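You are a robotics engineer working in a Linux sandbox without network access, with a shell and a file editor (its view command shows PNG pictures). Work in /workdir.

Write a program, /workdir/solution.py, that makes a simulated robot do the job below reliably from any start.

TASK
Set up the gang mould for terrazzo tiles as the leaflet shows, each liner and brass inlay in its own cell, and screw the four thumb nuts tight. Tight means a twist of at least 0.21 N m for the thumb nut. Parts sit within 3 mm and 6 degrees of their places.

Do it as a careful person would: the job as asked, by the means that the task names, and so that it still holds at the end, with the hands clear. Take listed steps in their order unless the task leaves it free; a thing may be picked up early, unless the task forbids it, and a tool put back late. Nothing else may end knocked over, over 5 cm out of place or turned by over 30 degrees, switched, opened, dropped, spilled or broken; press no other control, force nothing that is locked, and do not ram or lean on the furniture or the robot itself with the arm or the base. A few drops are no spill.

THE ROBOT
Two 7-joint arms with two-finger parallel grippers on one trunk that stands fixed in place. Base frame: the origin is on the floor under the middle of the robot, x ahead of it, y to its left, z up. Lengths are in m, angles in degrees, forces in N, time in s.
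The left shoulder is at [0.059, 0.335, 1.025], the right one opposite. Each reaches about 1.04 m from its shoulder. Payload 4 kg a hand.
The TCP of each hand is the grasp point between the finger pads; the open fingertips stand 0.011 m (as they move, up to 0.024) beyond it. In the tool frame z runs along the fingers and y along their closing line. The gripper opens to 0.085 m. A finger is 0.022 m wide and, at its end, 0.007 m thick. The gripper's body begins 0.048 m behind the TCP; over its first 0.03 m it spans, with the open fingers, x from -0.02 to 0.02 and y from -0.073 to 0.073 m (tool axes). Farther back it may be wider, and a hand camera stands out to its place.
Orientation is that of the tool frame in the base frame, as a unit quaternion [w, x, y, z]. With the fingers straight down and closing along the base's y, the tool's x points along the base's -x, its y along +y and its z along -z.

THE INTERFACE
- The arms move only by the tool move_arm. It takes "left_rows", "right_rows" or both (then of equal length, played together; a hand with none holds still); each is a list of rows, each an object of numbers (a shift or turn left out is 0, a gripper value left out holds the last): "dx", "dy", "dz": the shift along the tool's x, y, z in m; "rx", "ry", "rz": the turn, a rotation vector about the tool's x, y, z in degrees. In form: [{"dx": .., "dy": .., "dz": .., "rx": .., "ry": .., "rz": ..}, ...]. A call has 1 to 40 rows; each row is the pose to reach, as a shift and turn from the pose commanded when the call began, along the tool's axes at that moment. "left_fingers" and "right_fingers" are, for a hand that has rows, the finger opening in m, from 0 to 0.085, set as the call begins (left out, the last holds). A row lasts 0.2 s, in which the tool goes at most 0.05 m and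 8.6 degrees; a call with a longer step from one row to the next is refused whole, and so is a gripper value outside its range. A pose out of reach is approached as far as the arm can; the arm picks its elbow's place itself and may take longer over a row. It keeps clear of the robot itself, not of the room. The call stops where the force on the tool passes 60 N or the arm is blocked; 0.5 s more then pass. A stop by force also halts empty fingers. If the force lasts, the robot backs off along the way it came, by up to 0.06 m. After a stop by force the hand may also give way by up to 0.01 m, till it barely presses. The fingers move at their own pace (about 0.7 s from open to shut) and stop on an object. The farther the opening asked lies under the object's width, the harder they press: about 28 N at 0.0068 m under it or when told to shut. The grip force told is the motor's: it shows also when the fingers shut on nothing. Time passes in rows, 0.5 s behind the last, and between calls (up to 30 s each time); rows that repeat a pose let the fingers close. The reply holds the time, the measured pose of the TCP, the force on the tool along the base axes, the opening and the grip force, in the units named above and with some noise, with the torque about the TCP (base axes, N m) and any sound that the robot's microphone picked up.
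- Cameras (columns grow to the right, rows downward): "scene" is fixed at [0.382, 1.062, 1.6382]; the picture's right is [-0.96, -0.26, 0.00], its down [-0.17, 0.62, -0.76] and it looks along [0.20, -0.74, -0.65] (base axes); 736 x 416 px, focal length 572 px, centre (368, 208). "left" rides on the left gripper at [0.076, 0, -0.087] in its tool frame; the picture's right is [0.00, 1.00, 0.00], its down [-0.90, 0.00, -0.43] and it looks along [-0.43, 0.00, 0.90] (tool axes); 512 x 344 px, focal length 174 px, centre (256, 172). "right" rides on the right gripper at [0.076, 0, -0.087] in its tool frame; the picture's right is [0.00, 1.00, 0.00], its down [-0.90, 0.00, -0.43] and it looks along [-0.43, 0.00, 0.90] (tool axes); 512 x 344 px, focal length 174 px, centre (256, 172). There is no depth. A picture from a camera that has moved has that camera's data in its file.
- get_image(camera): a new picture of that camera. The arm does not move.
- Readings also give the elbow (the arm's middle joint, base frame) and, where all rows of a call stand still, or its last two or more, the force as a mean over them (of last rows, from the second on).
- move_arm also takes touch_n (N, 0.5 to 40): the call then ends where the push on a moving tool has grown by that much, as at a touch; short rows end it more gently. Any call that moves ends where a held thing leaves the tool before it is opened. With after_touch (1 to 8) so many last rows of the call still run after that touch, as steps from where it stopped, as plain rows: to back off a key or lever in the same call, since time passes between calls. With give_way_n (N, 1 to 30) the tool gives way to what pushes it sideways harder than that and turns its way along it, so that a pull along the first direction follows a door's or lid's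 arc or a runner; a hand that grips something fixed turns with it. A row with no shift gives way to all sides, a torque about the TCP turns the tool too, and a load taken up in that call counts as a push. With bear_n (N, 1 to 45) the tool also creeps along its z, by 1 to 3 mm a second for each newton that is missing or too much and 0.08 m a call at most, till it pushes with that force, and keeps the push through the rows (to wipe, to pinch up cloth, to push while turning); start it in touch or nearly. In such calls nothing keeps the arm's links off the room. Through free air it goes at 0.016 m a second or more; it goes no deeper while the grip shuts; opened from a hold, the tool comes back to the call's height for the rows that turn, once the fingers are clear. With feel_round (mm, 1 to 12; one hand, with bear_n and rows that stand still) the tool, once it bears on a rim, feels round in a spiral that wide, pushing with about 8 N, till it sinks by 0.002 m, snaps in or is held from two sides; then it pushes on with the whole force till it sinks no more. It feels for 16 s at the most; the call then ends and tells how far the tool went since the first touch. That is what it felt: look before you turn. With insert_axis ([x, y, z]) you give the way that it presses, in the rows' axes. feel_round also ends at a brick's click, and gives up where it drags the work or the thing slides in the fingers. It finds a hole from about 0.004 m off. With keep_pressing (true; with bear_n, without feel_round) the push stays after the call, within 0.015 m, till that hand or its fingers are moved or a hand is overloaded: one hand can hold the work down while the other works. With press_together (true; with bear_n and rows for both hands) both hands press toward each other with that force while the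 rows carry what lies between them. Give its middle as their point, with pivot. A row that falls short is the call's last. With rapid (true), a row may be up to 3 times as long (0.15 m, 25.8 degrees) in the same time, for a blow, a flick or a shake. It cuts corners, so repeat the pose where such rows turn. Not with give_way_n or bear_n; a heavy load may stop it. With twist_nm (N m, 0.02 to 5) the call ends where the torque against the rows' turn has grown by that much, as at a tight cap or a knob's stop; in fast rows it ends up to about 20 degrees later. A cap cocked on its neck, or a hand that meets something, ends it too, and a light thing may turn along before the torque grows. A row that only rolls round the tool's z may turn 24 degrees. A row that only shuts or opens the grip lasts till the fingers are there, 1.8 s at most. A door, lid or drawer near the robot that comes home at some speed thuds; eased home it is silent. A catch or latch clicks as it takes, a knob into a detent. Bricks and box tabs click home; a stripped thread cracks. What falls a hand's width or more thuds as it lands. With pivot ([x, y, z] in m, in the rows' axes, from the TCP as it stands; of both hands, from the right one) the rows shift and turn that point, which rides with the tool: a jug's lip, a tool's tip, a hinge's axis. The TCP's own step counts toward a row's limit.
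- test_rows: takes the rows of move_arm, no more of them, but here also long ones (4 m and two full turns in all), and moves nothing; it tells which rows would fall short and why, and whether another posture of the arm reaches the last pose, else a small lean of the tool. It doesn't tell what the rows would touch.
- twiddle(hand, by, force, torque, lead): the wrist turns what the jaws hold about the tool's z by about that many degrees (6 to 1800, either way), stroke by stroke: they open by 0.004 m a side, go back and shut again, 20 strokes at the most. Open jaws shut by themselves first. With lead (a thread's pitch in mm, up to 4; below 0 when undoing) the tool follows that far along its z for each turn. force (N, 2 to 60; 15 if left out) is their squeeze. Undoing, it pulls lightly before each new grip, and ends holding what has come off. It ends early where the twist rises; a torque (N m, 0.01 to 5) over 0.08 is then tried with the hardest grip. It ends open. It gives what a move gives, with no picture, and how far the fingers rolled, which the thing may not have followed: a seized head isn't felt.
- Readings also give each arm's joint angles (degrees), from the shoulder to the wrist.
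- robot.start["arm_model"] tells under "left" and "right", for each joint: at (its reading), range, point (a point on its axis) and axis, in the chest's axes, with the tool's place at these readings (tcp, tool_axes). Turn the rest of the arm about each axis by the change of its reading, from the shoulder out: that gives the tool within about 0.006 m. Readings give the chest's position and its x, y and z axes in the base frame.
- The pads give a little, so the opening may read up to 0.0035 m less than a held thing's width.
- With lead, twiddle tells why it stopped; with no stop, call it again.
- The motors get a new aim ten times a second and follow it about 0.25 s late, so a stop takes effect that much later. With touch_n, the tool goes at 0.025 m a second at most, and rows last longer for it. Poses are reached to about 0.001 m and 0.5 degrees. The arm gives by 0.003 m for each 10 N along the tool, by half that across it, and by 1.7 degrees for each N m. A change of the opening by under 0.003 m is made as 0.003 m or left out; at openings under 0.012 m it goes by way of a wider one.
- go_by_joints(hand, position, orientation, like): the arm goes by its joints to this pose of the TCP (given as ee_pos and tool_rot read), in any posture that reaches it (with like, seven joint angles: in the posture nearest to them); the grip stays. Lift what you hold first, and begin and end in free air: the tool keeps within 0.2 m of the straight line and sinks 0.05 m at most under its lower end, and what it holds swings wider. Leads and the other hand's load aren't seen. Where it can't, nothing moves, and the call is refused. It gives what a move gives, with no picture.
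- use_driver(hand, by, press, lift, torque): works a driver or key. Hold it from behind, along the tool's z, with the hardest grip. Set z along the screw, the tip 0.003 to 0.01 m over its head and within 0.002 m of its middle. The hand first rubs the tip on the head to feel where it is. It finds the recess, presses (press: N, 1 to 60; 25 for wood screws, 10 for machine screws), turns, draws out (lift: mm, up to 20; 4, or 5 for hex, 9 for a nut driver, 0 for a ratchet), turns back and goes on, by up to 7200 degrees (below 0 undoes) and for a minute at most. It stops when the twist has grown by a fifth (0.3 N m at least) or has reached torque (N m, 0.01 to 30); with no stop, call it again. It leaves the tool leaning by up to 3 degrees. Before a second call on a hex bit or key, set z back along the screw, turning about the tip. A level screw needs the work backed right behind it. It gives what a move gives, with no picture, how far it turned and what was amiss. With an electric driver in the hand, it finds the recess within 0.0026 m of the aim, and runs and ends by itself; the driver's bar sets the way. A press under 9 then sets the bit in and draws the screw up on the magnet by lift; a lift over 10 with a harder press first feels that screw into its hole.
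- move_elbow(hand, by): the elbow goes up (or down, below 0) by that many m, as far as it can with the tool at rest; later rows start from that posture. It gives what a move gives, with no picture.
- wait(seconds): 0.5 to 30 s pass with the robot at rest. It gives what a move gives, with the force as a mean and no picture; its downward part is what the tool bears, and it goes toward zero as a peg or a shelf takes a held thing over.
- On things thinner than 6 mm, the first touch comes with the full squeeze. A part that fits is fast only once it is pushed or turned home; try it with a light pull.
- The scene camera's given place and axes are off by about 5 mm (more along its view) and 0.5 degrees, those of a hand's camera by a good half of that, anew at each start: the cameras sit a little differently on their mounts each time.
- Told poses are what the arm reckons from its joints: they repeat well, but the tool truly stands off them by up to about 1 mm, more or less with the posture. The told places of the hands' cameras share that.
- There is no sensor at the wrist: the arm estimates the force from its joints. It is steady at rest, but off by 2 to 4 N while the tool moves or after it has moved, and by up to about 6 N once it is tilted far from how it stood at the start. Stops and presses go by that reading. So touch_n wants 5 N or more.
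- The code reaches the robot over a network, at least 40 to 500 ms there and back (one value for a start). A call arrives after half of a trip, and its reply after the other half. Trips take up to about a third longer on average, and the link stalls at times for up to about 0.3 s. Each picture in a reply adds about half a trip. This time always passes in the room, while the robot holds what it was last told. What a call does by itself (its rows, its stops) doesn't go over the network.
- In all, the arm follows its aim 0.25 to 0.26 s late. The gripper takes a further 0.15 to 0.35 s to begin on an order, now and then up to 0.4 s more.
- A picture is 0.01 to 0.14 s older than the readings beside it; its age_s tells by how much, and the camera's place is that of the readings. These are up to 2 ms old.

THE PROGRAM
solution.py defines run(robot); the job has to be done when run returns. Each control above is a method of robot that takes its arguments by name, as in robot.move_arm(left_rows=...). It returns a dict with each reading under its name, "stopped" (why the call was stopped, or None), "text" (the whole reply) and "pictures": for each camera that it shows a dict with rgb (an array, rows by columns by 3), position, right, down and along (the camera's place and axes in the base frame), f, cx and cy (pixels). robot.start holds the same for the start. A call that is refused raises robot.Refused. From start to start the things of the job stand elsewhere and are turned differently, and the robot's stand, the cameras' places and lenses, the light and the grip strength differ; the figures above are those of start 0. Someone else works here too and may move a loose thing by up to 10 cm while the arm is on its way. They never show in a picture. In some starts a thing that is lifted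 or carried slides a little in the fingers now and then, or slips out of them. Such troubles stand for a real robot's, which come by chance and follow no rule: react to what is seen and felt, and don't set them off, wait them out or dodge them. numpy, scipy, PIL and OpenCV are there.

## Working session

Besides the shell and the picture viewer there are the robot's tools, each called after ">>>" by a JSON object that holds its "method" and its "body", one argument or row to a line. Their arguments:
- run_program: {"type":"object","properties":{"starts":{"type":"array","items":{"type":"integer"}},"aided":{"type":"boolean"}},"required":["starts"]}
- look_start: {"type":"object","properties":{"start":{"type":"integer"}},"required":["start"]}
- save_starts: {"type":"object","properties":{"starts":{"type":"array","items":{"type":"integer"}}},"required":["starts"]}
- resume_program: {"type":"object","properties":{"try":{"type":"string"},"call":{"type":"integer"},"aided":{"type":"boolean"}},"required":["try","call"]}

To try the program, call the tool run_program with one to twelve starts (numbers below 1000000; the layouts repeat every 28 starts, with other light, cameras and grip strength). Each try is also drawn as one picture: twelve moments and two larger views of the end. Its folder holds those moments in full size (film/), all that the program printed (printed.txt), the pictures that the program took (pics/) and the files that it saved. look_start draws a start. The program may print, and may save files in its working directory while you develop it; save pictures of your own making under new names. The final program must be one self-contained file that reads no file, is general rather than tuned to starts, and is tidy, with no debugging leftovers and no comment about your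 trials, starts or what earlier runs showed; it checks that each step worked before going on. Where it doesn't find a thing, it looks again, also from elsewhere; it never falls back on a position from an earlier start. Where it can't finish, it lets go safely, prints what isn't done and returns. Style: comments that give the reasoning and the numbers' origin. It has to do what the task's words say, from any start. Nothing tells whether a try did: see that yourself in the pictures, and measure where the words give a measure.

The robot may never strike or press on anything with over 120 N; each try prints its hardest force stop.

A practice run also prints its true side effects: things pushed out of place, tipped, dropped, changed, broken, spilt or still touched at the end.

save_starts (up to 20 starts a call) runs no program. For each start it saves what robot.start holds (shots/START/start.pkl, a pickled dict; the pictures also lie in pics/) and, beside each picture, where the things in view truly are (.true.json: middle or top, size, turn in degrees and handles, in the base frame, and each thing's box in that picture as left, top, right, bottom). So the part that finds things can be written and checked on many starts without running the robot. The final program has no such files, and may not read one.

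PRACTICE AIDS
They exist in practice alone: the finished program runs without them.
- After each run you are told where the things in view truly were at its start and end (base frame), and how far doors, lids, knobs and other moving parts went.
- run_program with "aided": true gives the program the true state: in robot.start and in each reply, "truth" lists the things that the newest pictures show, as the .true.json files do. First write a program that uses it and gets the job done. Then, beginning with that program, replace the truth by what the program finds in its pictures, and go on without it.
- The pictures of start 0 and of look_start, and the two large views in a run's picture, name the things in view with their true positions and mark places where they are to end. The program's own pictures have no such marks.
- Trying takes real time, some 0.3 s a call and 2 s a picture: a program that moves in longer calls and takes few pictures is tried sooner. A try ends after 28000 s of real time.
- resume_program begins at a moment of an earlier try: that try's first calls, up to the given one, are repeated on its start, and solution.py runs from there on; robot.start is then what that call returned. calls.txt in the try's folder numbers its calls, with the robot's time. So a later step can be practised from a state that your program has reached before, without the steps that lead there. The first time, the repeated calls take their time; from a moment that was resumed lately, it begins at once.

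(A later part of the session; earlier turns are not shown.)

```bash
cd /workdir && cat src/30_vision.py src/35_find.py
```

```text
# ---------------------------------------------------------------------------
# Pictures, and fitting a model's edges to them
# ---------------------------------------------------------------------------

# Colours are told apart relative to the bench's wood, which takes out the light and
# the camera's cast. Each is a box in (red over blue, green over both, brightness),
# all as logarithms; brass is the wall's colour or the dark inside of an inlay.
COLOURS = {
    "wood": [((-0.2, -0.12, -1.2), (0.4, 0.12, 0.5))],
    "white": [((-0.6, -0.2, 0.18), (-0.16, 0.15, 9))],
    "grey": [((-0.7, -0.2, -1.7), (-0.17, 0.15, 0.15))],
    "dark": [((-0.7, -0.3, -9), (-0.15, 0.2, -0.42)), ((-0.7, -0.3, -9), (0.15, 0.2, -1.2))],
    "blue": [((-9, -0.3, -9), (-0.72, 0.2, 9))],
    "green": [((-9, 0.2, -9), (0.15, 9, 9))],
    "red": [((0.25, -9, -9), (9, -0.3, 9))],
    "yellow": [((0.2, 0.13, -0.6), (9, 9, 9))],
    "brass": [((0.42, -0.2, -9), (9, 9, -0.3)), ((-9, -9, -9), (9, 9, -1.9))],
}


class View:
    """One picture of a hand camera, with what is needed to measure in it."""

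    def __init__(self, picture, lens, opening):
        self.rgb = np.ascontiguousarray(picture["rgb"], np.uint8)
        self.focal = picture["f"]
        self.centre = np.array([picture["cx"], picture["cy"]]) - 0.5  # pixel middles
        axes = np.column_stack([picture["right"], picture["down"], picture["along"]])
        self.told = shift(*picture["position"])
        self.told[:3, :3] = Rotation.from_matrix(axes).as_matrix()
        self.tool = self.told @ inv(CAMERA)   # finer than the rounded quaternion
        self.lens, self.opening = lens, opening
        smooth = cv2.GaussianBlur(self.rgb.astype(np.float32), (0, 0), 0.6)
        self.slopes = np.concatenate([cv2.Sobel(smooth, cv2.CV_32F, i, 1 - i, scale=1 / 8)
                                      for i in (1, 0)], 2).astype(np.float16)
        self.size = np.array(self.rgb.shape[1::-1])

    def free(self):
        """The pixels that the hand leaves free; its model is coarse, so it is grown by three."""
        hand = self.outline(hand_shape(self.opening).in_view, self.tool)
        return cv2.dilate(hand, np.ones((7, 7))) == 0

    @property
    def camera(self):
        return self.told @ self.lens.mount

    @property
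    def eye(self):
        return self.camera[:3, 3]

    def project(self, points):
        local = apply(inv(self.camera), points)
        return self.focal * local[..., :2] / np.maximum(local[..., 2:], 1e-3) + self.centre

    def on_level(self, pixels, z):
        """Where the sight lines through these pixels meet the height z."""
        flat_rays = (np.asarray(pixels, float) - self.centre) / self.focal
        rays = np.concatenate([flat_rays, np.ones_like(flat_rays[..., :1])], -1)
        rays = rays @ self.camera[:3, :3].T
        return self.eye + rays * ((z - self.eye[2]) / np.minimum(rays[..., 2:], -1e-3))

    def pick(self, image, pixels, *layer):
        """The image's values at the nearest pixels; zero at and beyond its border."""
        column, row = np.moveaxis(pixels.round().astype(int), -1, 0)
        width, height = self.size
        inside = (column > 2) & (row > 2) & (column < width - 3) & (row < height - 3)
        return image[(*layer, row * inside, column * inside)] * inside

    def outline(self, solids, pose):
        """A mask of the pixels that these solids cover."""
        mask = np.zeros(self.rgb.shape[:2], np.uint8)
        for solid in solids:
            corners = np.clip(self.project(apply(pose, solid.corners)), -5000, 5000)
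            cv2.fillConvexPoly(mask, cv2.convexHull(corners.round().astype(np.int32)), 1)
        return mask

    def tones(self):
        red, green, blue = cv2.split(np.log(cv2.GaussianBlur(self.rgb, (0, 0), 0.7) + np.float32(8)))
        return cv2.merge([red - blue, green - (red + blue) / 2, (red + green + blue) / 3])

    def masks(self):
        tones = self.tones() - self.lens.wood
        return {name: sum(cv2.inRange(tones, *box) // 255 for box in boxes) > 0
                for name, boxes in COLOURS.items()}

    def crests(self):
        """For eight directions: how clear an edge runs through each pixel, from 0 to 255."""
        slopes, layers = self.slopes.astype(np.float32), []
        grid = np.stack(np.meshgrid(*map(np.arange, self.size)), -1).astype(np.float32)
        normals = polygon(1, 16)[:8].astype(np.float32)
        steep = [np.linalg.norm(slopes[..., :3] * x + slopes[..., 3:] * y, axis=-1) for x, y in normals]
        for i, across in enumerate(steep):
            ahead, behind = (cv2.remap(across, grid + s * normals[i], None, cv2.INTER_LINEAR)
                             for s in (1, -1))
            peak = (across >= np.maximum(ahead, behind)) & (across > 1.5 * steep[i - 4])
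            layers.append(peak * (across > Matches.FAINT) * across / (across + Matches.CLEAR))
        return (np.array(layers) * 255).astype(np.uint8)

    def ridges(self):
        """The crests, widened by a pixel on each side for a coarse search."""
        return np.array([cv2.add(cv2.dilate(layer, np.ones((3, 3))) // 2, cv2.blur(layer, (3, 3)))
                         for layer in self.crests])

    def ridge_at(self, pixels, normals):
        """How clearly edges with these normals show at the pixels, from 0 to 1."""
        layer = np.round(np.arctan2(normals[:, 1], normals[:, 0]) / np.pi * 8).astype(int) % 8
        return self.pick(self.ridges, pixels, layer) / 255

    def hidden(self, points, things):
        """Which points lie off the picture, behind the hand or behind (shape, pose) things."""
        hidden, camera = ~self.pick(self.free, self.project(points)), self.eye
        for shape, pose in things:
            back = inv(pose)
            eye, local = apply(back, camera), apply(back, points)
            rays, ways = unit(local - eye), shape.middles - eye
            near = (ways ** 2).sum(1) - (rays @ ways.T) ** 2 < shape.radii ** 2
            for i in np.flatnonzero(near.any(0)):
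                some = near[:, i] & ~hidden
                # Shrunk a little, so that a solid does not hide its own edges.
                hidden[some] = shape.solids[i].hides(eye, local[some], -0.25 * MM)
        return hidden

    def edges_of(self, shape, pose, others=()):
        """The samples of a shape's edges that this picture should show."""
        samples = shape.samples
        sight = unit(apply(inv(pose), self.eye) - samples[:, :3])
        a, b = (samples[:, 6:9] * sight).sum(1), (samples[:, 9:12] * sight).sum(1)
        samples = samples[np.where(samples[:, 13] > 0, a * b < 0, np.maximum(a, b) > 0.03)]
        return samples[~self.hidden(apply(pose, samples[:, :3]), [(shape, pose), *others])]

    def lay(self, samples, pose):
        """Pixel, normal and length in pixels of edge samples."""
        pixels = self.project(apply(pose, samples[:, :3]))
        ahead = self.project(apply(pose, samples[:, :3] + samples[:, 3:6] * samples[:, 12:13]))
        along = ahead - pixels
        return pixels, unit(along)[:, ::-1] * (1, -1), np.linalg.norm(along, axis=1)

    def contrast(self, pixels, normals):
        """The change of colour per pixel across an edge, and that along it."""
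        low = np.clip(pixels.min((0, 1)).astype(int) - 2, 0, self.size - 4)
        high = np.maximum(pixels.max((0, 1)).astype(int) + 4, low + 4)
        slopes = self.slopes[low[1]:high[1], low[0]:high[0]].astype(np.float32)
        where = (pixels - low).astype(np.float32)
        dx, dy = (cv2.remap(slopes[..., i:i + 3], where, None, cv2.INTER_CUBIC) for i in (0, 3))
        nx, ny = normals[..., :1], normals[..., 1:]
        across = np.linalg.norm(dx * nx + dy * ny, axis=-1)
        along = np.linalg.norm(dx * ny - dy * nx, axis=-1)
        return across, along


class Lens:
    """What is learnt about one camera: its true pose, seen from its told one, and its cast."""

    def __init__(self):
        self.mount, self.wood = np.eye(4), None

    def learn_wood(self, views):
        """Bare wood is the commonest warm, fairly bright tone in pictures of the bench."""
        tones = np.concatenate([view.tones()[:170:3, 130:380:3].reshape(-1, 3) for view in views])
        warm = (tones[:, 0] > 0.12) & (tones[:, 0] < 0.8) & (np.abs(tones[:, 1]) < 0.15)
        bright = tones[:, 2] > np.percentile(tones[warm, 2], 15)
        self.wood = np.median(tones[warm & bright], 0)


class Matches:
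    """The edges that a picture shows near a model's edges, up to three for each sample."""

    STEP = 0.5      # pixels between the points of a profile
    FAINT = 3.0     # grey levels per pixel: about what grain and wood figure give
    CLEAR = 10.0    # an edge of this contrast counts half

    def __init__(self, view, samples, pose, reach):
        self.view, self.samples = view, samples
        self.pixels, self.normals, length = view.lay(samples, pose)
        self.length = np.minimum(length, 3.0)
        offsets = np.arange(-reach - self.STEP, reach + 1.5 * self.STEP, self.STEP)
        normals = self.normals[:, None]
        across, along = view.contrast(self.pixels[:, None] + normals * offsets[:, None], normals)
        before, here, after = across[:, :-2], across[:, 1:-1], across[:, 2:]
        peak = (here > before) & (here >= after) & (here > self.FAINT)
        peak &= here > 1.5 * along[:, 1:-1]
        where = offsets[1:-1] + self.STEP * 0.5 * (before - after) / np.minimum(
            before - 2 * here + after, -1e-6)
        strength = np.where(peak, here / (here + self.CLEAR), 0.0)
        best = np.argsort(-strength, axis=1)[:, :3]
        self.strength = np.take_along_axis(strength, best, 1)
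        self.offset = np.take_along_axis(np.where(peak, where, 0.0), best, 1)

    def errors(self, pose, scale):
        """Points, their misses in pixels, and weights that fade out beyond the scale."""
        points = apply(pose, self.samples[:, :3])
        moved = ((self.view.project(points) - self.pixels) * self.normals).sum(1)
        miss = moved[:, None] - self.offset
        weight = self.strength * np.exp(-0.5 * (miss / scale) ** 2)
        rows, best = np.arange(len(miss)), weight.argmax(1)
        return points, miss[rows, best], weight[rows, best] * self.length

    def gradient(self, points):
        """How each miss changes as its point moves in the room."""
        local = apply(inv(self.view.camera), points)
        depth = local[:, 2:]
        outward = (self.normals * local[:, :2]).sum(1, keepdims=True) / depth
        return (np.c_[self.normals, -outward] * self.view.focal / depth) @ self.view.camera[:3, :3].T


def lever(points, gradient, frame):
    """Change of the misses with a small step of the points in the given frame."""
    local, pull = apply(inv(frame), points), gradient @ frame[:3, :3]
    return np.c_[pull, np.cross(local, pull)]


def spread(x, y, z, rx, ry, rz):
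    """Standard deviations of a pose along and about its own axes, from mm and degrees."""
    return np.array([x * MM, y * MM, z * MM, rx * DEG, ry * DEG, rz * DEG])


# Neighbouring samples of an edge err together, so a pixel of edge tells far less
# than its own scatter suggests; this weighs the picture against what is known.
PIXEL_NOISE = 1.0


class Fit:
    """A pose with the share of the model's visible edge length that the pictures confirm."""

    def __init__(self, pose, support=0.0, length=0.0):
        self.pose, self.support, self.length = pose, support, length


def fit_shape(shape, start, views, loose, others=(), reaches=(6, 3, 2), axes=np.eye(4)):
    """Fit a pose to the pictures, within the deviations `loose` along the shape's `axes`."""
    pose, matches = start, []
    for reach in reaches:
        seen = [(view, view.edges_of(shape, pose, others)) for view in views]
        matches = [Matches(view, samples, pose, reach) for view, samples in seen if len(samples)]
        for scale in np.array([0.6, 0.45, 0.3, 0.3]) * reach:
            normal = np.diag(loose ** -2.0)
            pull = -to_step(inv(start @ axes) @ pose @ axes) / loose ** 2
            for match in matches:
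                points, miss, weight = match.errors(pose, scale)
                rate = lever(points, match.gradient(points), pose @ axes)
                weight = weight / max(PIXEL_NOISE, scale) ** 2
                normal = normal + rate.T @ (rate * weight[:, None])
                pull = pull - rate.T @ (miss * weight)
            pose = pose @ axes @ from_step(np.linalg.solve(normal, pull)) @ inv(axes)
    length = sum(match.length.sum() for match in matches)
    support = sum(match.errors(pose, 0.7)[2].sum() for match in matches)
    return Fit(pose, support / max(length, 1.0), length)


def fit_mount(views):
    """Find the camera's true place on its mount from where it sees the open finger pads."""
    lens, prior = views[0].lens, spread(1.6, 1.6, 3, 0.2, 0.2, 0.2) ** -2.0   # its usual error
    # The pads have parallel edges a few pixels apart, so all likely shifts are tried first.
    steps = np.arange(-7, 7.1, 0.7) * MM
    offsets, score = np.array(list(itertools.product(steps, steps, 1.5 * steps[::2]))), 0.0
    for view in views:
        samples = pad_edges(view.opening)
        points = apply(view.tool, samples[:, :3]) - (offsets @ view.told[:3, :3].T)[:, None]
        score += view.ridge_at(view.project(points), view.lay(samples, view.tool)[1]).mean(1)
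    lens.mount = shift(*offsets[score.argmax()])
    for reach in (2, 1.5, 1.5):
        matches = [Matches(view, pad_edges(view.opening), view.tool, reach) for view in views]
        for scale in np.array([0.6, 0.45, 0.3, 0.3]) * reach:
            normal, pull = np.diag(prior), -prior * to_step(lens.mount)
            for match in matches:
                points, miss, weight = match.errors(match.view.tool, scale)
                rate = -lever(points, match.gradient(points), match.view.camera)
                weight = weight / max(PIXEL_NOISE, scale) ** 2
                normal = normal + rate.T @ (rate * weight[:, None])
                pull = pull - rate.T @ (miss * weight)
            lens.mount = lens.mount @ from_step(np.linalg.solve(normal, pull))


# ---------------------------------------------------------------------------
# Finding parts: colour says where to try, the edges say what lies there and how
# ---------------------------------------------------------------------------

LEVELS = (TABLE, BOARD, BOARD + 8 * MM)   # the third is the rack's battens
BENCH = np.array([(0.49, -0.72), (0.95, 0.76)])   # the part of it that the hands can reach
CELL = 2 * MM                        # grid of the colour maps
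FOUND = 0.14                         # least merit of a true find
HABIT = 1.15                         # how much better a new reading must fit than the old one


def level_grid(area, z):
    xs, ys = (np.arange(low, high, CELL) for low, high in area.T)
    return np.stack([*np.meshgrid(xs, ys), np.full((len(ys), len(xs)), z)], -1)


def nearness(view, points):
    """Near pictures count most: they are the sharpest and show the least sheen."""
    return ((points - view.eye) ** 2).sum(-1) ** -3


def colour_map(colour, views, area, z):
    """For each place at height z, the share of the pictures that show this colour there."""
    points = level_grid(area, z)
    hits, total = np.zeros((2, *points.shape[:2]), np.float32)
    for view in views:
        pixels = view.project(points)
        weight = view.pick(view.free, pixels) * nearness(view, points)
        hits += weight * view.pick(view.masks[colour], pixels)
        total += weight
    return hits / np.maximum(total, 1.0), points


def footprint(kind, yaw):
    """A filter that answers 1 to a patch with the kind's outline and nothing around it."""
    half = int(np.hypot(*kind.size[:2]) / 2 / CELL) + 6
    corners = apply(turn(Z, yaw), kind.corners)[:, :2] / CELL + half
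    inside = np.zeros((2 * half + 1,) * 2, np.uint8)
    cv2.fillConvexPoly(inside, cv2.convexHull(corners.round().astype(np.int32)), 1)
    ring = cv2.dilate(inside, np.ones((11, 11))) - cv2.dilate(inside, np.ones((3, 3)))
    return (inside / inside.sum() - 0.7 * ring / ring.sum()).astype(np.float32)


def guesses(kind, views, area, count, taken=()):
    """Level poses at which the kind's colour fills its outline, best first."""
    oblong = kind.size[:2].max() > 1.3 * kind.size[:2].min()
    yaws = np.arange(0, 180, max(3.0, 0.6 / kind.size[:2].max())) if oblong else [0.0]
    top = PLATE * MM if kind is BASE else kind.size[2] * (1.0 if kind.size[0] > 0.2 else 0.7)
    levels = [TABLE] if kind is BASE else LEVELS[::2] if kind.size[0] > 0.2 else [BOARD]
    peaks = None
    for level in levels:
        seen, points = colour_map(kind.colour, views, area, level + top)
        for other, pose in taken:
            local = apply(inv(pose), points)[..., :2]
            seen[(np.abs(local) < other.size[:2] / 2 + 2 * MM).all(-1)] = 0
        for yaw in yaws:
            score = cv2.filter2D(seen, -1, footprint(kind, yaw), borderType=cv2.BORDER_CONSTANT)
            layer = np.stack([score, np.full_like(score, yaw), np.full_like(score, level)], -1)
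            peaks = layer if peaks is None else np.where(layer[..., :1] > peaks[..., :1], layer, peaks)
    poses = []
    while len(poses) < count and peaks[..., 0].max() > 0.25:
        at = np.unravel_index(peaks[..., 0].argmax(), seen.shape)
        poses.append(flat(*points[at][:2], peaks[at][2], peaks[at][1]))
        local = apply(inv(poses[-1]), points)[..., :2]
        peaks[(np.abs(local) < 0.7 * kind.size[:2] + 3 * MM).all(-1), 0] = 0
    return poses


def best_views(kind, pose, views, count):
    """The pictures that show the most of a part's edges; of one hand, as the two differ a little."""
    lengths = [view.lay(view.edges_of(kind.shape, pose), pose)[2].sum() for view in views]
    good = [views[i] for i in np.argsort(lengths)[::-1] if lengths[i] > 0.12 * max(lengths)]
    return [view for view in good if view.lens is good[0].lens][:count]


def merit(kind, fit, views, others):
    """A fit's support, lowered where the pictures show other colours or edges within its outline."""
    sums = np.full(4, 1e-6)
    for view in views:
        outline = view.outline(kind.shape.solids, fit.pose)
        free = view.free & (view.outline(kind.shape.vague, fit.pose) == 0)
        for shape, pose in others:
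            if pose[2, 3] + shape.middles[:, 2].max() > fit.pose[2, 3]:
                free &= (view.outline(shape.solids, pose) == 0)
        drawn = np.zeros_like(outline)
        samples = view.edges_of(kind.shape, fit.pose, others)
        for share in np.linspace(-0.5, 0.5, 5):
            points = samples[:, :3] + share * samples[:, 3:6] * samples[:, 12:13]
            column, row = view.project(apply(fit.pose, points)).round().astype(int).clip(0, view.size - 1).T
            drawn[row, column] = 1
        covered, near = (outline > 0) & view.free, (cv2.dilate(outline, np.ones((7, 7))) > 0) & free
        edges, explained = view.crests[:, near].max(0) ** 2.0, cv2.dilate(drawn, np.ones((3, 3)))[near]
        sums += (view.masks[kind.colour][covered].sum(), covered.sum(), edges @ explained, edges.sum())
    return fit.support * min(1.0, 0.2 + sums[0] / sums[1]) * sums[2] / sums[3]


def attitudes(kind, guess):
    """The ways in which a part may lie at a guessed place, in groups of like poses."""
    long = kind.size[0] > 0.1
    if kind.period < 180:
        yaws = np.arange(0, max(kind.period, 1), 10)
    else:
        yaws = [flip + off * (1.5 if long else 4) for flip in range(0, kind.period, 180)
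                for off in range(-2, 3)]
    middle = apply(guess, kind.middle)
    turns = [turn(Z, yaw_of(guess) + yaw) for yaw in yaws]
    for level in {BASE: [TABLE], DIVIDERS: [BOARD]}.get(kind, LEVELS[::2] if long else LEVELS[:2]):
        yield [shift(*middle[:2], level) @ spin for spin in turns]
    if kind in (SIDES, STRAPS):   # a bar that lies off centre tips over one of the rack's battens
        yield [shift(*middle[:2], LEVELS[2]) @ spin @ turn(Y, lean) for lean in (-5, 5) for spin in turns]
    # A small part may lean, with its low edge on the bench and its foot on a board's edge.
    for lean in () if kind.size[0] > 0.07 else (13,) if kind.size[0] > 0.04 else (19, 30, 42):
        poses = [shift(*middle[:2]) @ turn(axis, lean) @ shift(*-kind.middle) @ spin
                 for axis in (X, -X, Y, -Y) for spin in turns]
        yield [raised(pose, TABLE - apply(pose, kind.corners)[:, 2].min()) for pose in poses]


def lattice(first, second, reach=(9, 9)):
    """Shifts along two directions, 1.5 mm apart, up to so many mm."""
    steps = [np.arange(-far, far + 0.1, 1.5) * MM for far in reach]
    return np.array(list(itertools.product(*steps))) @ [first, second]


def sweep(kind, poses, offsets, views, others):
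    """The poses, each at its best offset by the edges and the colour under the model, best first."""
    scores = []
    for pose in poses:
        edges, colour, lengths = np.zeros(len(offsets)), 0.0, 1e-6
        for view in views:
            samples = view.edges_of(kind.shape, pose, others)
            if not len(samples):
                continue
            _, normals, length = view.lay(samples, pose)
            count = 150 if kind.size[0] > 0.1 else 70
            some = np.linspace(0, len(samples) - 1, count).astype(int)
            pixels = view.project(apply(pose, np.r_[samples[some, :3], kind.body]) + offsets[:, None])
            free = view.pick(view.free, pixels)
            ridges = view.ridge_at(pixels[:, :count], normals[some]) * free[:, :count]
            hits = view.pick(view.masks[kind.colour], pixels[:, count:]) * free[:, count:]
            edges += length.sum() * ridges.mean(1)
            colour += length.sum() * hits.sum(1) / np.maximum(free[:, count:].sum(1), 1)
            lengths += length.sum()
        scores.append(edges / lengths * (0.3 + colour / lengths))
    return [shift(*offsets[scores[i].argmax()]) @ poses[i] for i in np.argsort(-np.max(scores, 1))]


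def settle(kind, start, views, others, room, height):
    """Fit a resting part from a start; `height` (mm) is the doubt about its level. Gives merit and pose."""
    level, spin = tilt_of(start) < 1, 6 if kind.period else 0.01
    loose = spread(3, 3, height, 0.05, 0.05, spin) if level else spread(3, 3, 1.5, 6, 6, spin)
    fit = fit_shape(kind.shape, start, views, loose, others, (3, 2, 1.5))
    score, pose = merit(kind, fit, views, others), fit.pose
    if level:   # depth is what pictures tell worst: slide along the sight line onto a level
        sight = pose[:3, 3] - views[0].eye
        rise = min(np.r_[LEVELS, start[2, 3]] - pose[2, 3], key=abs)
        pose = shift(*sight * rise / sight[2]) @ levelled(pose)
    else:       # a leaning fit has more freedom to match by chance
        score *= 0.93 if tilt_of(pose) > 0.55 * tilt_of(start) else 0.0
    return score * (0.6 if room and not room.bears(kind, pose) else 1.0), pose


def best(finds):
    return max(finds, key=lambda find: find[0])


def identify(kind, guess, views, others, room):
    """The best pose of a kind of part near a guessed one, with its merit."""
    views, finds = best_views(kind, guess, views, 3), [(0.0, guess)]
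    for poses in attitudes(kind, guess) if views else ():
        finds += [settle(kind, pose, views, others, room, 1.0)
                  for pose in sweep(kind, poses, lattice(X, Y), views, others)[:2]]
    return best(finds)


def follow_up(kind, pose, view, others, room):
    """A resting part's pose in a new picture. A bar moved along itself looks much the same."""
    offsets = lattice(*levelled(pose)[:3, :2].T, (105 if kind.size[0] > 0.1 else 9, 9))
    score, near = settle(kind, pose, [view], others, room, 0.3)
    swept = sweep(kind, [pose], offsets, [view], others)[0]
    return best([(score * HABIT, near), settle(kind, swept, [view], others, room, 0.3)])


def find_board(kind, load, views):
    """The pose of the board under these points: its rim is a step up in the wood's brightness."""
    reach = kind.size[:2] + 0.02
    points = level_grid(np.array([load.mean(0)[:2] - reach, load.mean(0)[:2] + reach]), BOARD)
    steps, total = np.zeros((2, 2, *points.shape[:2]), np.float32)
    for view in views:
        pixels, tones = view.project(points), view.tones() - view.lens.wood
        wood = view.free & (cv2.inRange(tones, *COLOURS["wood"][0]) > 0)
        bright = view.pick(tones[..., 2], pixels)
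        weight = view.pick(wood, pixels) * nearness(view, points)
        for axis in (0, 1):
            both = np.minimum(np.roll(weight, 1, 1 - axis), np.roll(weight, -1, 1 - axis))
            step = np.roll(bright, -1, 1 - axis) - np.roll(bright, 1, 1 - axis)
            steps[axis] += both * np.clip(step, -0.15, 0.15)
            total[axis] += both
    steps /= np.maximum(total, 1.0)
    finds = []
    half = int(np.hypot(*kind.size[:2]) / 2 / CELL) + 2
    for yaw in np.arange(-8, 8.1, 0.7):
        corners = apply(turn(Z, yaw), np.c_[rectangle(*kind.size[:2]), np.zeros(4)])[:, :2]
        score = 0.0
        for i, (axis, sign) in enumerate(((1, 1), (0, -1), (1, -1), (0, 1))):
            line = np.zeros((2 * half + 1,) * 2, np.uint8)
            ends = ((corners[[i, (i + 1) % 4]] / CELL + half) * 16).round().astype(int)
            cv2.line(line, *map(tuple, ends.tolist()), 255, 1, cv2.LINE_AA, 4)
            edge = cv2.filter2D(sign * steps[axis], -1, line / np.float32(line.sum()))
            score = score + np.sqrt(np.maximum(edge, 0))   # four fair edges beat one strong one
        for point in load:
            local = apply(turn(Z, -yaw), point - points)[..., :2]
            score += 0.3 / len(load) * (np.abs(local) < kind.size[:2] / 2 + 0.015).all(-1)
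        score[points[..., 0] - kind.size[0] / 2 < FRONT + 0.015] = 0   # not the bench's own edge
        at = np.unravel_index(score.argmax(), score.shape)
        finds.append((score[at], flat(*points[at][:2], TABLE, yaw)))
    return best(finds)[1]
```

```bash
cd /workdir && cat src/40_arms.py src/50_plan.py src/55_seats.py
```

```text
# ---------------------------------------------------------------------------
# The arms
# ---------------------------------------------------------------------------

HANDS = ("left", "right")
SIGN = {"left": 1, "right": -1}          # the right arm is the left one's mirror image
DOWN = turn(Y, 180)                      # fingers down, camera toward the robot
UPPER_ARM, FOREARM, WRIST = 0.4208, 0.3143, 0.3095   # lengths, from the arm model
REACH = 0.731                            # shoulder to wrist, with the elbow still bent by 12 degrees
OPEN = 0.085


def shoulder(hand):
    return np.array([0.06, 0.33 * SIGN[hand], 1.025])


def posture(hand, tools):
    """For tool poses (one or many): shoulder-to-wrist distance and joint angles, elbow up."""
    mirror = np.array([1, SIGN[hand], 1])
    axes = tools[..., :3, :3] * mirror * mirror[:, None]
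    way = (tools[..., :3, 3] - WRIST * tools[..., :3, 2] - shoulder(hand)) * mirror
    stretch = np.linalg.norm(way, axis=-1)
    span = np.clip(stretch, 0.2, UPPER_ARM + FOREARM - 1e-4)
    heading = np.arctan2(way[..., 1], way[..., 0])
    lift = np.arccos(way[..., 2] / stretch) - np.arccos(
        (UPPER_ARM ** 2 + span ** 2 - FOREARM ** 2) / (2 * UPPER_ARM * span))
    bend = np.arccos((span ** 2 - UPPER_ARM ** 2 - FOREARM ** 2) / (2 * UPPER_ARM * FOREARM))
    forearm = Rotation.from_euler("ZY", np.stack([heading, lift + bend], -1).reshape(-1, 2))
    wrist = np.swapaxes(forearm.as_matrix().reshape(axes.shape), -1, -2) @ axes
    joints = [-heading, lift, 0 * lift, bend, np.arctan2(wrist[..., 1, 2], wrist[..., 0, 2]),
              np.arccos(np.clip(wrist[..., 2, 2], -1, 1)), np.arctan2(-wrist[..., 2, 1], wrist[..., 2, 0])]
    return stretch, np.stack(joints, -1) / DEG


def tool_pose(position, twist, lean=np.zeros(3)):
    """Fingers down, leant by a rotation vector and then twisted about the vertical (degrees)."""
    return shift(*position) @ turn(Z, twist) @ turn(lean, 1) @ DOWN


def twist_and_lean(tool):
    twist = yaw_of(tool @ DOWN)
    return twist, to_step(turn(Z, -twist) @ tool @ DOWN)[3:] / DEG


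def within_reach(hand, tool):
    """The tool pose, drawn level toward the shoulder as far as its reach demands."""
    way = tool[:3, 3] - WRIST * tool[:3, 2] - shoulder(hand)
    level = np.linalg.norm(way[:2])
    excess = level - np.sqrt(max(REACH ** 2 - way[2] ** 2, 0.01))
    return shift(*(-way[:2] / level * excess)) @ tool if excess > 0 else tool


def path(hand, start, goal, pace=0.04, swing=8.0):
    """Poses from start to goal, at most `pace` m and `swing` degrees apart."""
    (twist, lean), (last_twist, last_lean) = twist_and_lean(start), twist_and_lean(goal)
    # The last joint cannot go round, so the twist goes the way that this joint has to.
    change = posture(hand, goal)[1] - posture(hand, start)[1]
    wanted = -SIGN[hand] * (change[6] + change[0] + 0.5 * change[4])
    twisting = wanted + wrap(last_twist - twist - wanted)
    if max(apart(start, goal) / np.array([0.1, 15])) < 1:
        twisting = wrap(twisting)
    way, leaning = goal[:3, 3] - start[:3, 3], last_lean - lean
    angle = np.hypot(np.linalg.norm(leaning), twisting)
    for count in itertools.count(int(max(np.linalg.norm(way) / pace, angle / swing)) + 1):
        poses = [within_reach(hand, tool_pose(
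            start[:3, 3] + share * way, twist + share * twisting, lean + share * leaning))
            for share in np.arange(1, count + 1) / count]
        steps = np.array([apart(a, b) for a, b in zip([start] + poses, poses)])
        if (steps.max(0) < (0.049, 8.5)).all() or count > 150:   # a row's limits
            return poses


def passable(hand, poses):
    """Whether the wrist can follow these poses: off its stops and never straight."""
    wrist = posture(hand, np.array(poses))[1][:, 4:]
    return (np.abs(wrist) < (150, 115, 168)).all() and wrist[:, 1].min() > 12 and (
        np.abs(np.diff(wrist, axis=0)) < 35).all()


def abreast(poses, point):
    """The pose on the way through the poses that is nearest to a point."""
    way = [a @ from_step(share * to_step(inv(a) @ b))
           for a, b in zip(poses, poses[1:]) for share in np.linspace(0, 1, 21)]
    return min(way, key=lambda pose: np.linalg.norm(pose[:3, 3] - point))


class Arm:
    """One arm with its gripper and camera."""

    STICK = spread(0.3, 0.3, 0.3, 0.12, 0.12, 0.12)   # how far the tool comes to rest off its aim

    def __init__(self, robot, hand, readings):
        self.robot, self.hand, self.readings = robot, hand, readings
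        self.lens = Lens()
        self.resync()

    @property
    def pose(self):
        w, x, y, z = self.readings[self.hand + "_tool_rot"]
        pose = shift(*self.readings[self.hand + "_ee_pos"])
        pose[:3, :3] = Rotation.from_quat([x, y, z, w]).as_matrix()
        return pose

    @property
    def joints(self):
        return np.array(self.readings[self.hand + "_joint angles"])

    @property
    def opening(self):
        return self.readings[self.hand + "_gripper_width"]

    @property
    def force(self):
        mean = self.readings.get(self.hand + "_mean force")
        return np.array(mean or self.readings[self.hand + "_force"])

    def note(self, reply):
        for hand in HANDS:
            self.readings.pop(hand + "_mean force", None)
        self.readings.update(reply)
        return reply["stopped"]

    def resync(self, aim=None):
        """Rows count from the commanded pose; where a call has lost track of it, take a guess."""
        self.aim, self.doubt = self.pose if aim is None else aim, np.diag((3 * self.STICK) ** 2)

    def follow(self, goal):
        """Keep track of the commanded pose over a free move, with a Kalman filter.

        Rows are relative, so a slight error of the aim's turn grows into a shift on a
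        long move; and a single reading is off by as much as the joints stick.
        """
        back = inv(goal) @ self.aim
        carry = np.kron(np.eye(2), back[:3, :3])
        carry[:3, 3:] = np.cross(back[:3, 3], back[:3, :3].T).T
        doubt = carry @ self.doubt @ carry.T + np.diag((0.3 * self.STICK) ** 2)
        gain = doubt @ np.linalg.inv(doubt + np.diag(self.STICK ** 2))
        self.aim = goal @ from_step(gain @ to_step(inv(goal) @ self.pose))
        self.doubt = doubt - gain @ doubt

    def rows(self, poses):
        steps = [to_step(inv(self.aim) @ pose) / (1, 1, 1, DEG, DEG, DEG) for pose in poses]
        return [dict(zip(("dx", "dy", "dz", "rx", "ry", "rz"), map(float, step))) for step in steps]

    def play(self, poses, fingers=None, free=True, **options):
        """Go through the poses, one a row; returns why the arm stopped early, if it did."""
        if fingers is not None:
            options[self.hand + "_fingers"] = float(np.clip(fingers, 0.0, OPEN))
        while poses:
            # A call has 40 rows at most, and a row's rotation must stay under half a turn.
            count = next((i for i, pose in enumerate(poses[:40])
                          if apart(self.aim, pose)[1] > 170), min(len(poses), 40))
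            batch, poses = poses[:count], poses[count:]
            options[self.hand + "_rows"] = self.rows(batch)
            stopped = self.note(self.robot.move_arm(**options))
            if stopped and "touch_n" in options:   # the command stays on the way, abreast of the tool
                self.resync(abreast([self.aim] + batch, self.pose[:3, 3]))
            elif stopped or "bear_n" in options:
                self.resync()
            elif max(apart(batch[-1], self.pose) / np.array([5 * MM, 4])) > 1:
                self.resync()
                stopped = "the arm fell short"
            elif free and not poses:
                self.follow(batch[-1])
            else:
                self.aim = batch[-1]
            if stopped:
                return stopped
        return None

    def move(self, *goals, pace=0.04, **options):
        poses = []
        for goal in goals:
            poses += path(self.hand, poses[-1] if poses else self.aim, goal, pace)
        return self.play(poses + poses[-1:], **options)

    def swing(self, goal):
        """Go by the joints into the elbow-up posture, which leaves the wrist the most play."""
        goal = within_reach(self.hand, goal)
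        x, y, z, w = Rotation.from_matrix(goal[:3, :3]).as_quat()
        try:
            self.note(self.robot.go_by_joints(
                hand=self.hand, position=goal[:3, 3].tolist(), orientation=[w, x, y, z],
                like=posture(self.hand, goal)[1].tolist()))
        except self.robot.Refused:
            return False
        self.resync()
        return True

    def look(self):
        picture = self.robot.get_image(camera=self.hand)["pictures"][self.hand]
        return View(picture, self.lens, self.opening)


# ---------------------------------------------------------------------------
# Planning: which hand takes a part, how, and whether it has to set it down on the way
# ---------------------------------------------------------------------------

@functools.cache
def hand_points(opening):
    """Points on the hand at an opening in whole mm, closest on the fingers."""
    points = np.concatenate([wire(solid, solid.radius / 6) for solid in hand_at(opening).solids])
    return points[points[:, 2] > -0.15]


def form_grips(name, width, y, low, high, floors):
    faces = {"round": 12, "square": 2, "hexagon": 3}[name]
    return [(0, y, face * 180 / faces, width, low, high, floors) for face in range(faces)]


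def grips_of(kind):
    """Pairs of faces to grip: place, closing direction, width, foot, top, fingertip heights (mm)."""
    if kind is SIDES:
        return [(x, 0, 90, BAR[1], 0, SIDE, (5, 12)) for x in (0, -15, 15, -28, 28)]
    if kind is STRAPS:
        return [(x, 0, 90, BAR[1], 0, STRAP, (-1.5, 1)) for x in (0, -12, 12)]
    if kind is DIVIDERS:
        return [(0, 0, 90, 7.8, 0, 41, (20, 30)), (0, 0, 0, 32.5, 27, 41, (29.5,))]
    if kind is NUTS:   # each pad on two teeth
        return [(0, 0, angle, 30, HUB, NUT, (3.5,)) for angle in range(15, 180, 30)]
    if kind in INLAYS.values():
        return form_grips(kind.name.split()[0], kind.size[0] / MM, 0, 0, INLAY, (4, 10))
    # A liner. Fingers hardly fit between two of them, so there it is held by its boss.
    colour = kind.colour
    boss = form_grips(FORMS[colour], BOSSES[colour], BOSS_Y, LINER, BOSS, (LINER + 1,)) if colour in FORMS else []
    return [(0, y, 0, 48.3, 0, LINER, (2,)) for y in (12, 0)] + [(0, 0, 90, 68.3, 0, LINER, (2,))] + boss


class Grasps:
    """All ways to hold a kind of part: tool poses in its frame, widths and costs.

    The hand may lean about its closing line, which keeps the pads flat on the part
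    and draws the wrist back toward the shoulder; most of the mould is out of reach
    of an upright hand. A lean above zero puts the camera on the upper side.
    """

    def __init__(self, kind):
        pad = np.array(list(itertools.product(np.arange(-10.5, 11), np.arange(0.5, PAD[1]))))
        tools, widths, costs = [], [], []
        for x, y, closing, width, foot, top, floors in grips_of(kind):
            for lean, floor in itertools.product(range(-30, 51, 5), floors):
                sin, cos = np.sin(lean * DEG), np.cos(lean * DEG)
                tip = floor + PAD[0] / 2 * abs(sin)
                along, up = pad @ (-cos, sin), tip + pad @ (sin, cos)
                touching = (up > foot) & (up < top)
                if touching.sum() < 30:
                    continue
                # The patch in which pad and part touch is centred on the grip's place.
                local = (shift(-along[touching].mean() * MM, 0, tip * MM) @ turn(Y, lean) @ DOWN
                         @ shift(z=-tip_ahead(width * MM)))
                cost = (lean / (25 if lean > 0 else 14)) ** 2 + 100 / touching.sum() + (x / 22) ** 2
                for flip in (-90, 90):
                    tool = flat(x * MM, y * MM, 0, closing + flip) @ local
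                    points = apply(tool, hand_points(round(width + 4)))
                    if min(solid.gap(points).min() for solid in kind.shape.solids) > 0.5 * MM:
                        tools.append(tool), widths.append(width * MM), costs.append(cost)
        self.tools, self.widths, self.costs = map(np.array, (tools, widths, costs))


grasps_of = functools.cache(Grasps)


def strain(hand, tools, rise):
    """The cost of tool poses for an arm that must also get `rise` above them; inf if it can't."""
    stretch, joints = posture(hand, tools)
    stretch = np.maximum(stretch, posture(hand, raised(tools, rise))[0])
    roll, pitch, spin = np.moveaxis(np.abs(joints[..., 4:]), -1, 0)
    able = (stretch < REACH - 0.004) & (roll < 110) & (pitch > 18) & (pitch < 110) & (spin < 160)
    able &= tools[..., 2, 2] < -0.6
    cost = (np.maximum(stretch - 0.70, 0) / 0.03) ** 2 + (np.maximum(spin - 120, 0) / 50) ** 2
    return np.where(able, cost + (np.maximum(35 - pitch, 0) / 20) ** 2, np.inf)


def crowding(room, tool, width, way):
    """The cost of the fingers' nearness to other things, and the play that suits them best."""
    if room.gaps(apply(tool, hand_points(round(width / MM)))).min() < 0.6 * MM:
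        return np.inf, 0.0
    choice = 0.0, 0.0
    for play in (6 * MM, 4 * MM, 2.5 * MM, 1.6 * MM):   # on each side of the part
        if play <= choice[0]:
            break
        points = apply(tool, hand_points(round(min(width + 2 * play, OPEN) / MM)))
        points = points[points[:, 2] < TABLE + 0.15]
        # Heights are better known than places, so the check starts a little way up.
        track = points + np.array([3, 9, 16, 25, 36, 50])[:, None, None] * MM * way
        choice = max(choice, (min(play, room.gaps(track).min()), play))
    return ((1.8 * MM / choice[0]) ** 2 if choice[0] > 0.9 * MM else np.inf), choice[1]


def way_in(pose):
    """The direction from which the hand comes to a part: its own upright, if it stands."""
    return pose[:3, 2] if tilt_of(pose) < 50 else Z


class Site:
    """Poses of a part, with the cost of each grasp there (hand by pose by grasp).

    The check for collisions is slow, so it is made only for entries that look best.
    """

    def __init__(self, kind, poses, room, rise=0.03):
        self.grasps, self.poses, self.room = grasps_of(kind), np.array(poses), room
        tools = self.poses[:, None] @ self.grasps.tools
        self.costs = np.array([strain(hand, tools, rise) for hand in HANDS])
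        self.plays = {}

    def settled(self, pose, grasp):
        """True if this entry's cost is final already; it is made so otherwise."""
        if (pose, grasp) in self.plays:
            return True
        cost, self.plays[pose, grasp] = crowding(
            self.room, self.tool(pose, grasp), self.grasps.widths[grasp], way_in(self.poses[pose]))
        self.costs[:, pose, grasp] += cost
        return False

    def tool(self, pose, grasp):
        return self.poses[pose] @ self.grasps.tools[grasp]


class Carry:
    """One planned pick and place."""

    def __init__(self, hand, grasp, source, start, goal, end):
        self.hand, self.grip = HANDS[hand], source.grasps.tools[grasp]
        self.width, self.end, self.target = source.grasps.widths[grasp], end, goal.poses[end]
        self.sound = all([source.settled(start, grasp), goal.settled(end, grasp)])
        self.take_play, self.leave_play = source.plays[start, grasp], goal.plays[end, grasp]
        self.cost = source.costs[hand, start, grasp] + goal.costs[hand, end, grasp] + source.grasps.costs[grasp]
        if self.sound:
            ends = [raised(tool, 0.05) for tool in (source.tool(start, grasp), goal.tool(end, grasp))]
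            if not passable(self.hand, path(self.hand, *ends)):
                goal.costs[hand, end, grasp], self.sound = np.inf, False


def cheapest(costs):
    return np.unravel_index(costs.argmin(), costs.shape)


def plan_direct(source, goal):
    for _ in range(1500):
        total = source.costs + goal.costs + source.grasps.costs
        hand, end, grasp = cheapest(total)
        if not np.isfinite(total.min()):
            break
        carry = Carry(hand, grasp, source, 0, goal, end)
        if carry.sound:
            return carry
    return None


def plan_relay(source, spots, goal):
    """The first leg of the best way by one of the free spots, and the cost of both legs."""
    for _ in range(500):
        first = source.costs + spots.costs + source.grasps.costs
        second = spots.costs + goal.costs.min(1, keepdims=True) + source.grasps.costs
        total = first.min((0, 2)) + second.min((0, 2))
        spot = total.argmin()
        if not np.isfinite(total[spot]):
            break
        there = Carry(*cheapest(first[:, spot]), source, 0, spots, spot)
        hand, grasp = cheapest(second[:, spot])
        on = Carry(hand, grasp, spots, spot, goal, goal.costs[hand, :, grasp].argmin())
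        if there.sound and on.sound:
            return there, total[spot]
    return None, np.inf


def free_spots(kind, room, base):
    """Poses at which a part would stand flat and clear: on the bench, a board or the base."""
    long = kind.size[0] > 0.1
    outline = rectangle(*kind.size[:2]) if long else polygon(np.hypot(*kind.size[:2]) / 2, 4, first=45) * 1.1
    shares = np.linspace(-1, 1, 40 if long else 9)
    patch = np.array([(*(outline.max(0) * (u, v)), 0) for u in shares for v in (-1, -0.5, 0, 0.5, 1)])
    grid = np.array(list(itertools.product(np.arange(-0.36, 0.37, 0.02), np.arange(-0.18, 0.13, 0.01))))
    spots = []
    for level, yaw in itertools.product((BOARD, TABLE, base[2, 3] + PLATE * MM), (0, 90) if long else (0,)):
        places = apply(levelled(base), np.c_[grid, np.zeros(len(grid))]) * (1, 1, 0) + level * Z
        points = places[:, None] + apply(turn(Z, yaw_of(base) + yaw), patch)
        borne = (room.gaps(points - 3 * MM * Z) < 0).all(1) & (points[..., 0].min(1) > FRONT + 0.02)
        space = room.gaps(points + 12 * MM * Z).min(1) + room.gaps(points + 3 * MM * Z).min(1)
        for i in np.argsort(-space * borne, kind="stable")[:(borne & (space > 10 * MM)).sum()]:
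            if all(np.linalg.norm(places[i] - spot[:3, 3]) > 0.05 for spot in spots):
                spots.append(flat(*places[i], yaw_of(base) + yaw))
    spots.sort(key=lambda spot: np.linalg.norm(spot[:2, 3] - base[:2, 3] + (0.05, 0)))
    return [spot @ turn(Z, yaw) for spot in spots[:16] for yaw in range(0, 360, 180 if long else 30)]


def alike(kind, pose):
    """The poses in which a part looks the same as in this one."""
    return [pose @ turn(Z, yaw) for yaw in range(0, 360, kind.period or 15)]


def plan_carry(thing, targets, rise, room, base):
    """The next carry for a part, whether it ends at a target, and the cost of the whole way."""
    source, goal = Site(thing.kind, [thing.pose], room), Site(thing.kind, targets, room, rise)
    extra = 2.0   # what setting a part down and taking it anew is worth
    direct = plan_direct(source, goal)
    cost = direct.cost if direct else np.inf
    if cost > extra + 3:
        spots = free_spots(thing.kind, room, base)
        relay, both = plan_relay(source, Site(thing.kind, spots, room), goal) if spots else (None, cost)
        if both + extra < cost:
            return relay, False, both + extra
    return direct, True, cost


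def plan_landing(hand, start, grip, width, targets, rise, room):
    """The best target for a part that is in the hand already, and the fingers' play there."""
    tools = np.array(targets) @ grip
    costs, finds = strain(hand, tools, rise), []
    for i in np.argsort(costs)[:np.isfinite(costs).sum()]:
        cost, play = crowding(room, tools[i], width, Z)
        if np.isfinite(cost) and passable(hand, path(hand, start, raised(tools[i], 0.05))):
            finds.append((-cost - costs[i] - apart(start, tools[i])[1] / 90, targets[i], play))
    return best(finds)[1:] if finds else None


def plan_strokes(place, room):
    """How to turn a nut: hand, tool pose (in the nut's frame) as a stroke begins, and its angle.

    A stroke takes in whole teeth. The far nuts need a lean toward the shoulder, which turns
    away with the stroke, so their strokes are shorter.
    """
    step, strokes = 10, (120, 90, 60, 30)
    site = Site(NUTS, [place @ turn(Z, -angle) for angle in range(0, 360, step)], room)
    for _ in range(300):
        worst = np.maximum.accumulate([np.roll(site.costs, -i, 1) for i in range(strokes[0] // step + 1)])
        total = np.array([worst[angle // step] + 300 / angle for angle in strokes]) + 3 * site.grasps.costs
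        stroke, hand, first, grasp = cheapest(total)
        if not np.isfinite(total.min()):
            break
        poses = (first + np.arange(strokes[stroke] // step + 1)) % len(site.poses)
        if all([site.settled(pose, grasp) for pose in poses]):
            if passable(HANDS[hand], [site.tool(pose, grasp) for pose in poses]):
                return HANDS[hand], inv(place) @ site.tool(first, grasp), strokes[stroke]
            site.costs[hand, first, grasp] = np.inf
    return None


# ---------------------------------------------------------------------------
# The leaflet: where each part goes, in the order of its steps
# ---------------------------------------------------------------------------

class Seat:
    """A place in the mould.

    `entry` is how far above it a part first meets what guides it, and `rest` how far above
    it the hand may have to leave the part.
    """

    def __init__(self, name, kind, x, y, z, yaw, entry, rest=0.0, on=None):
        self.name, self.kind, self.on = name, kind, on
        self.local, self.entry, self.rest = flat(x * MM, y * MM, z * MM, yaw), entry * MM, rest * MM
        self.thing = None   # the part that sits here


def leaflet():
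    """The seats, step by step, in the base's frame (an inlay's in its liner's)."""
    lines = {"pin side": STUDS[-1][1], "plain side": STUDS[0][1]}
    liners = {colour: Seat(colour + " liner", LINERS[colour], cell * PITCH, 0, PLATE, 0, PIN_TOP - PLATE)
              for colour, cell in CELLS.items()}
    return [
        [Seat("slotted side, " + name, SIDES, 0, y, PLATE, 180 * (y > 0), STUD_TOP - PLATE)
         for name, y in lines.items()],
        # Green has no boss to hold it by, so it comes first, while it has no neighbours.
        [liners[colour] for colour in ("green", "red", "blue", "yellow")],
        [Seat(kind.name, kind, 0, BOSS_Y, LINER, 0, BOSS - LINER, on=liners[colour])
         for colour, kind in INLAYS.items()],
        [Seat(f"divider {slot + 3}", DIVIDERS, slot * PITCH, 0, PLATE, 90, SIDE) for slot in range(-2, 3)],
        # A strap is so thin that the fingertips may land on the side before it does.
        [Seat("strap, " + name, STRAPS, 0, y, PLATE + SIDE, 0, STUD_TOP - PLATE - SIDE, 2.2)
         for name, y in lines.items()],
        # A nut sinks by 1.7 mm over the stud's tapered end; from there on it has to be turned.
        [Seat(f"thumb nut {i + 1}", NUTS, x, y, TOP, 0, STUD_TOP - TOP, STUD_TOP - TOP - 1.7)
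         for i, (x, y) in enumerate(STUDS)],
    ]


def working_place(base, room):
    """Where to slide the base so that the hands reach its far side best.

    It stays within 43 mm and 12 degrees of where it was, and 4 mm off other things.
    """
    rim = np.array([(*point, 0) for point in np.linspace(
        rectangle(*BASE.size[:2]), np.roll(rectangle(*BASE.size[:2]), 1, 0), 30).reshape(-1, 2)])
    rim = np.r_[rim + 5 * MM * Z, rim + PLATE * MM * Z]
    moves = [step for step in itertools.product(range(-42, 1, 2), range(-40, 41, 8), range(-12, 13, 2))
             if np.hypot(*step[:2]) < 43]
    poses = np.array([[shift(x * MM * share, y * MM * share) @ base @ turn(Z, yaw * share)
                       for share in (0.5, 1)] for x, y, yaw in moves])
    points = np.einsum("nsij,pj->nspi", poses[..., :3, :3], rim) + poses[..., None, :3, 3]
    least = min(4 * MM, room.gaps(apply(base, rim)).min())
    poses = poses[room.gaps(points).min((1, 2)) >= least, 1]
    far = np.sign(base[0, 1])
    seats = poses @ flat(0, far * STUDS[-1][1] * MM, PLATE * MM, 0)
    site = Site(SIDES, seats, room, 0.05)
    cost = np.minimum((site.costs + site.grasps.costs).min((0, 2)), 100 + 1000 * seats[:, 0, 3])
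    way = np.array([apart(base, pose) for pose in poses])
    return poses[(cost + (way[:, 0] / 0.08) ** 2 + (way[:, 1] / 20) ** 2).argmin()]
```

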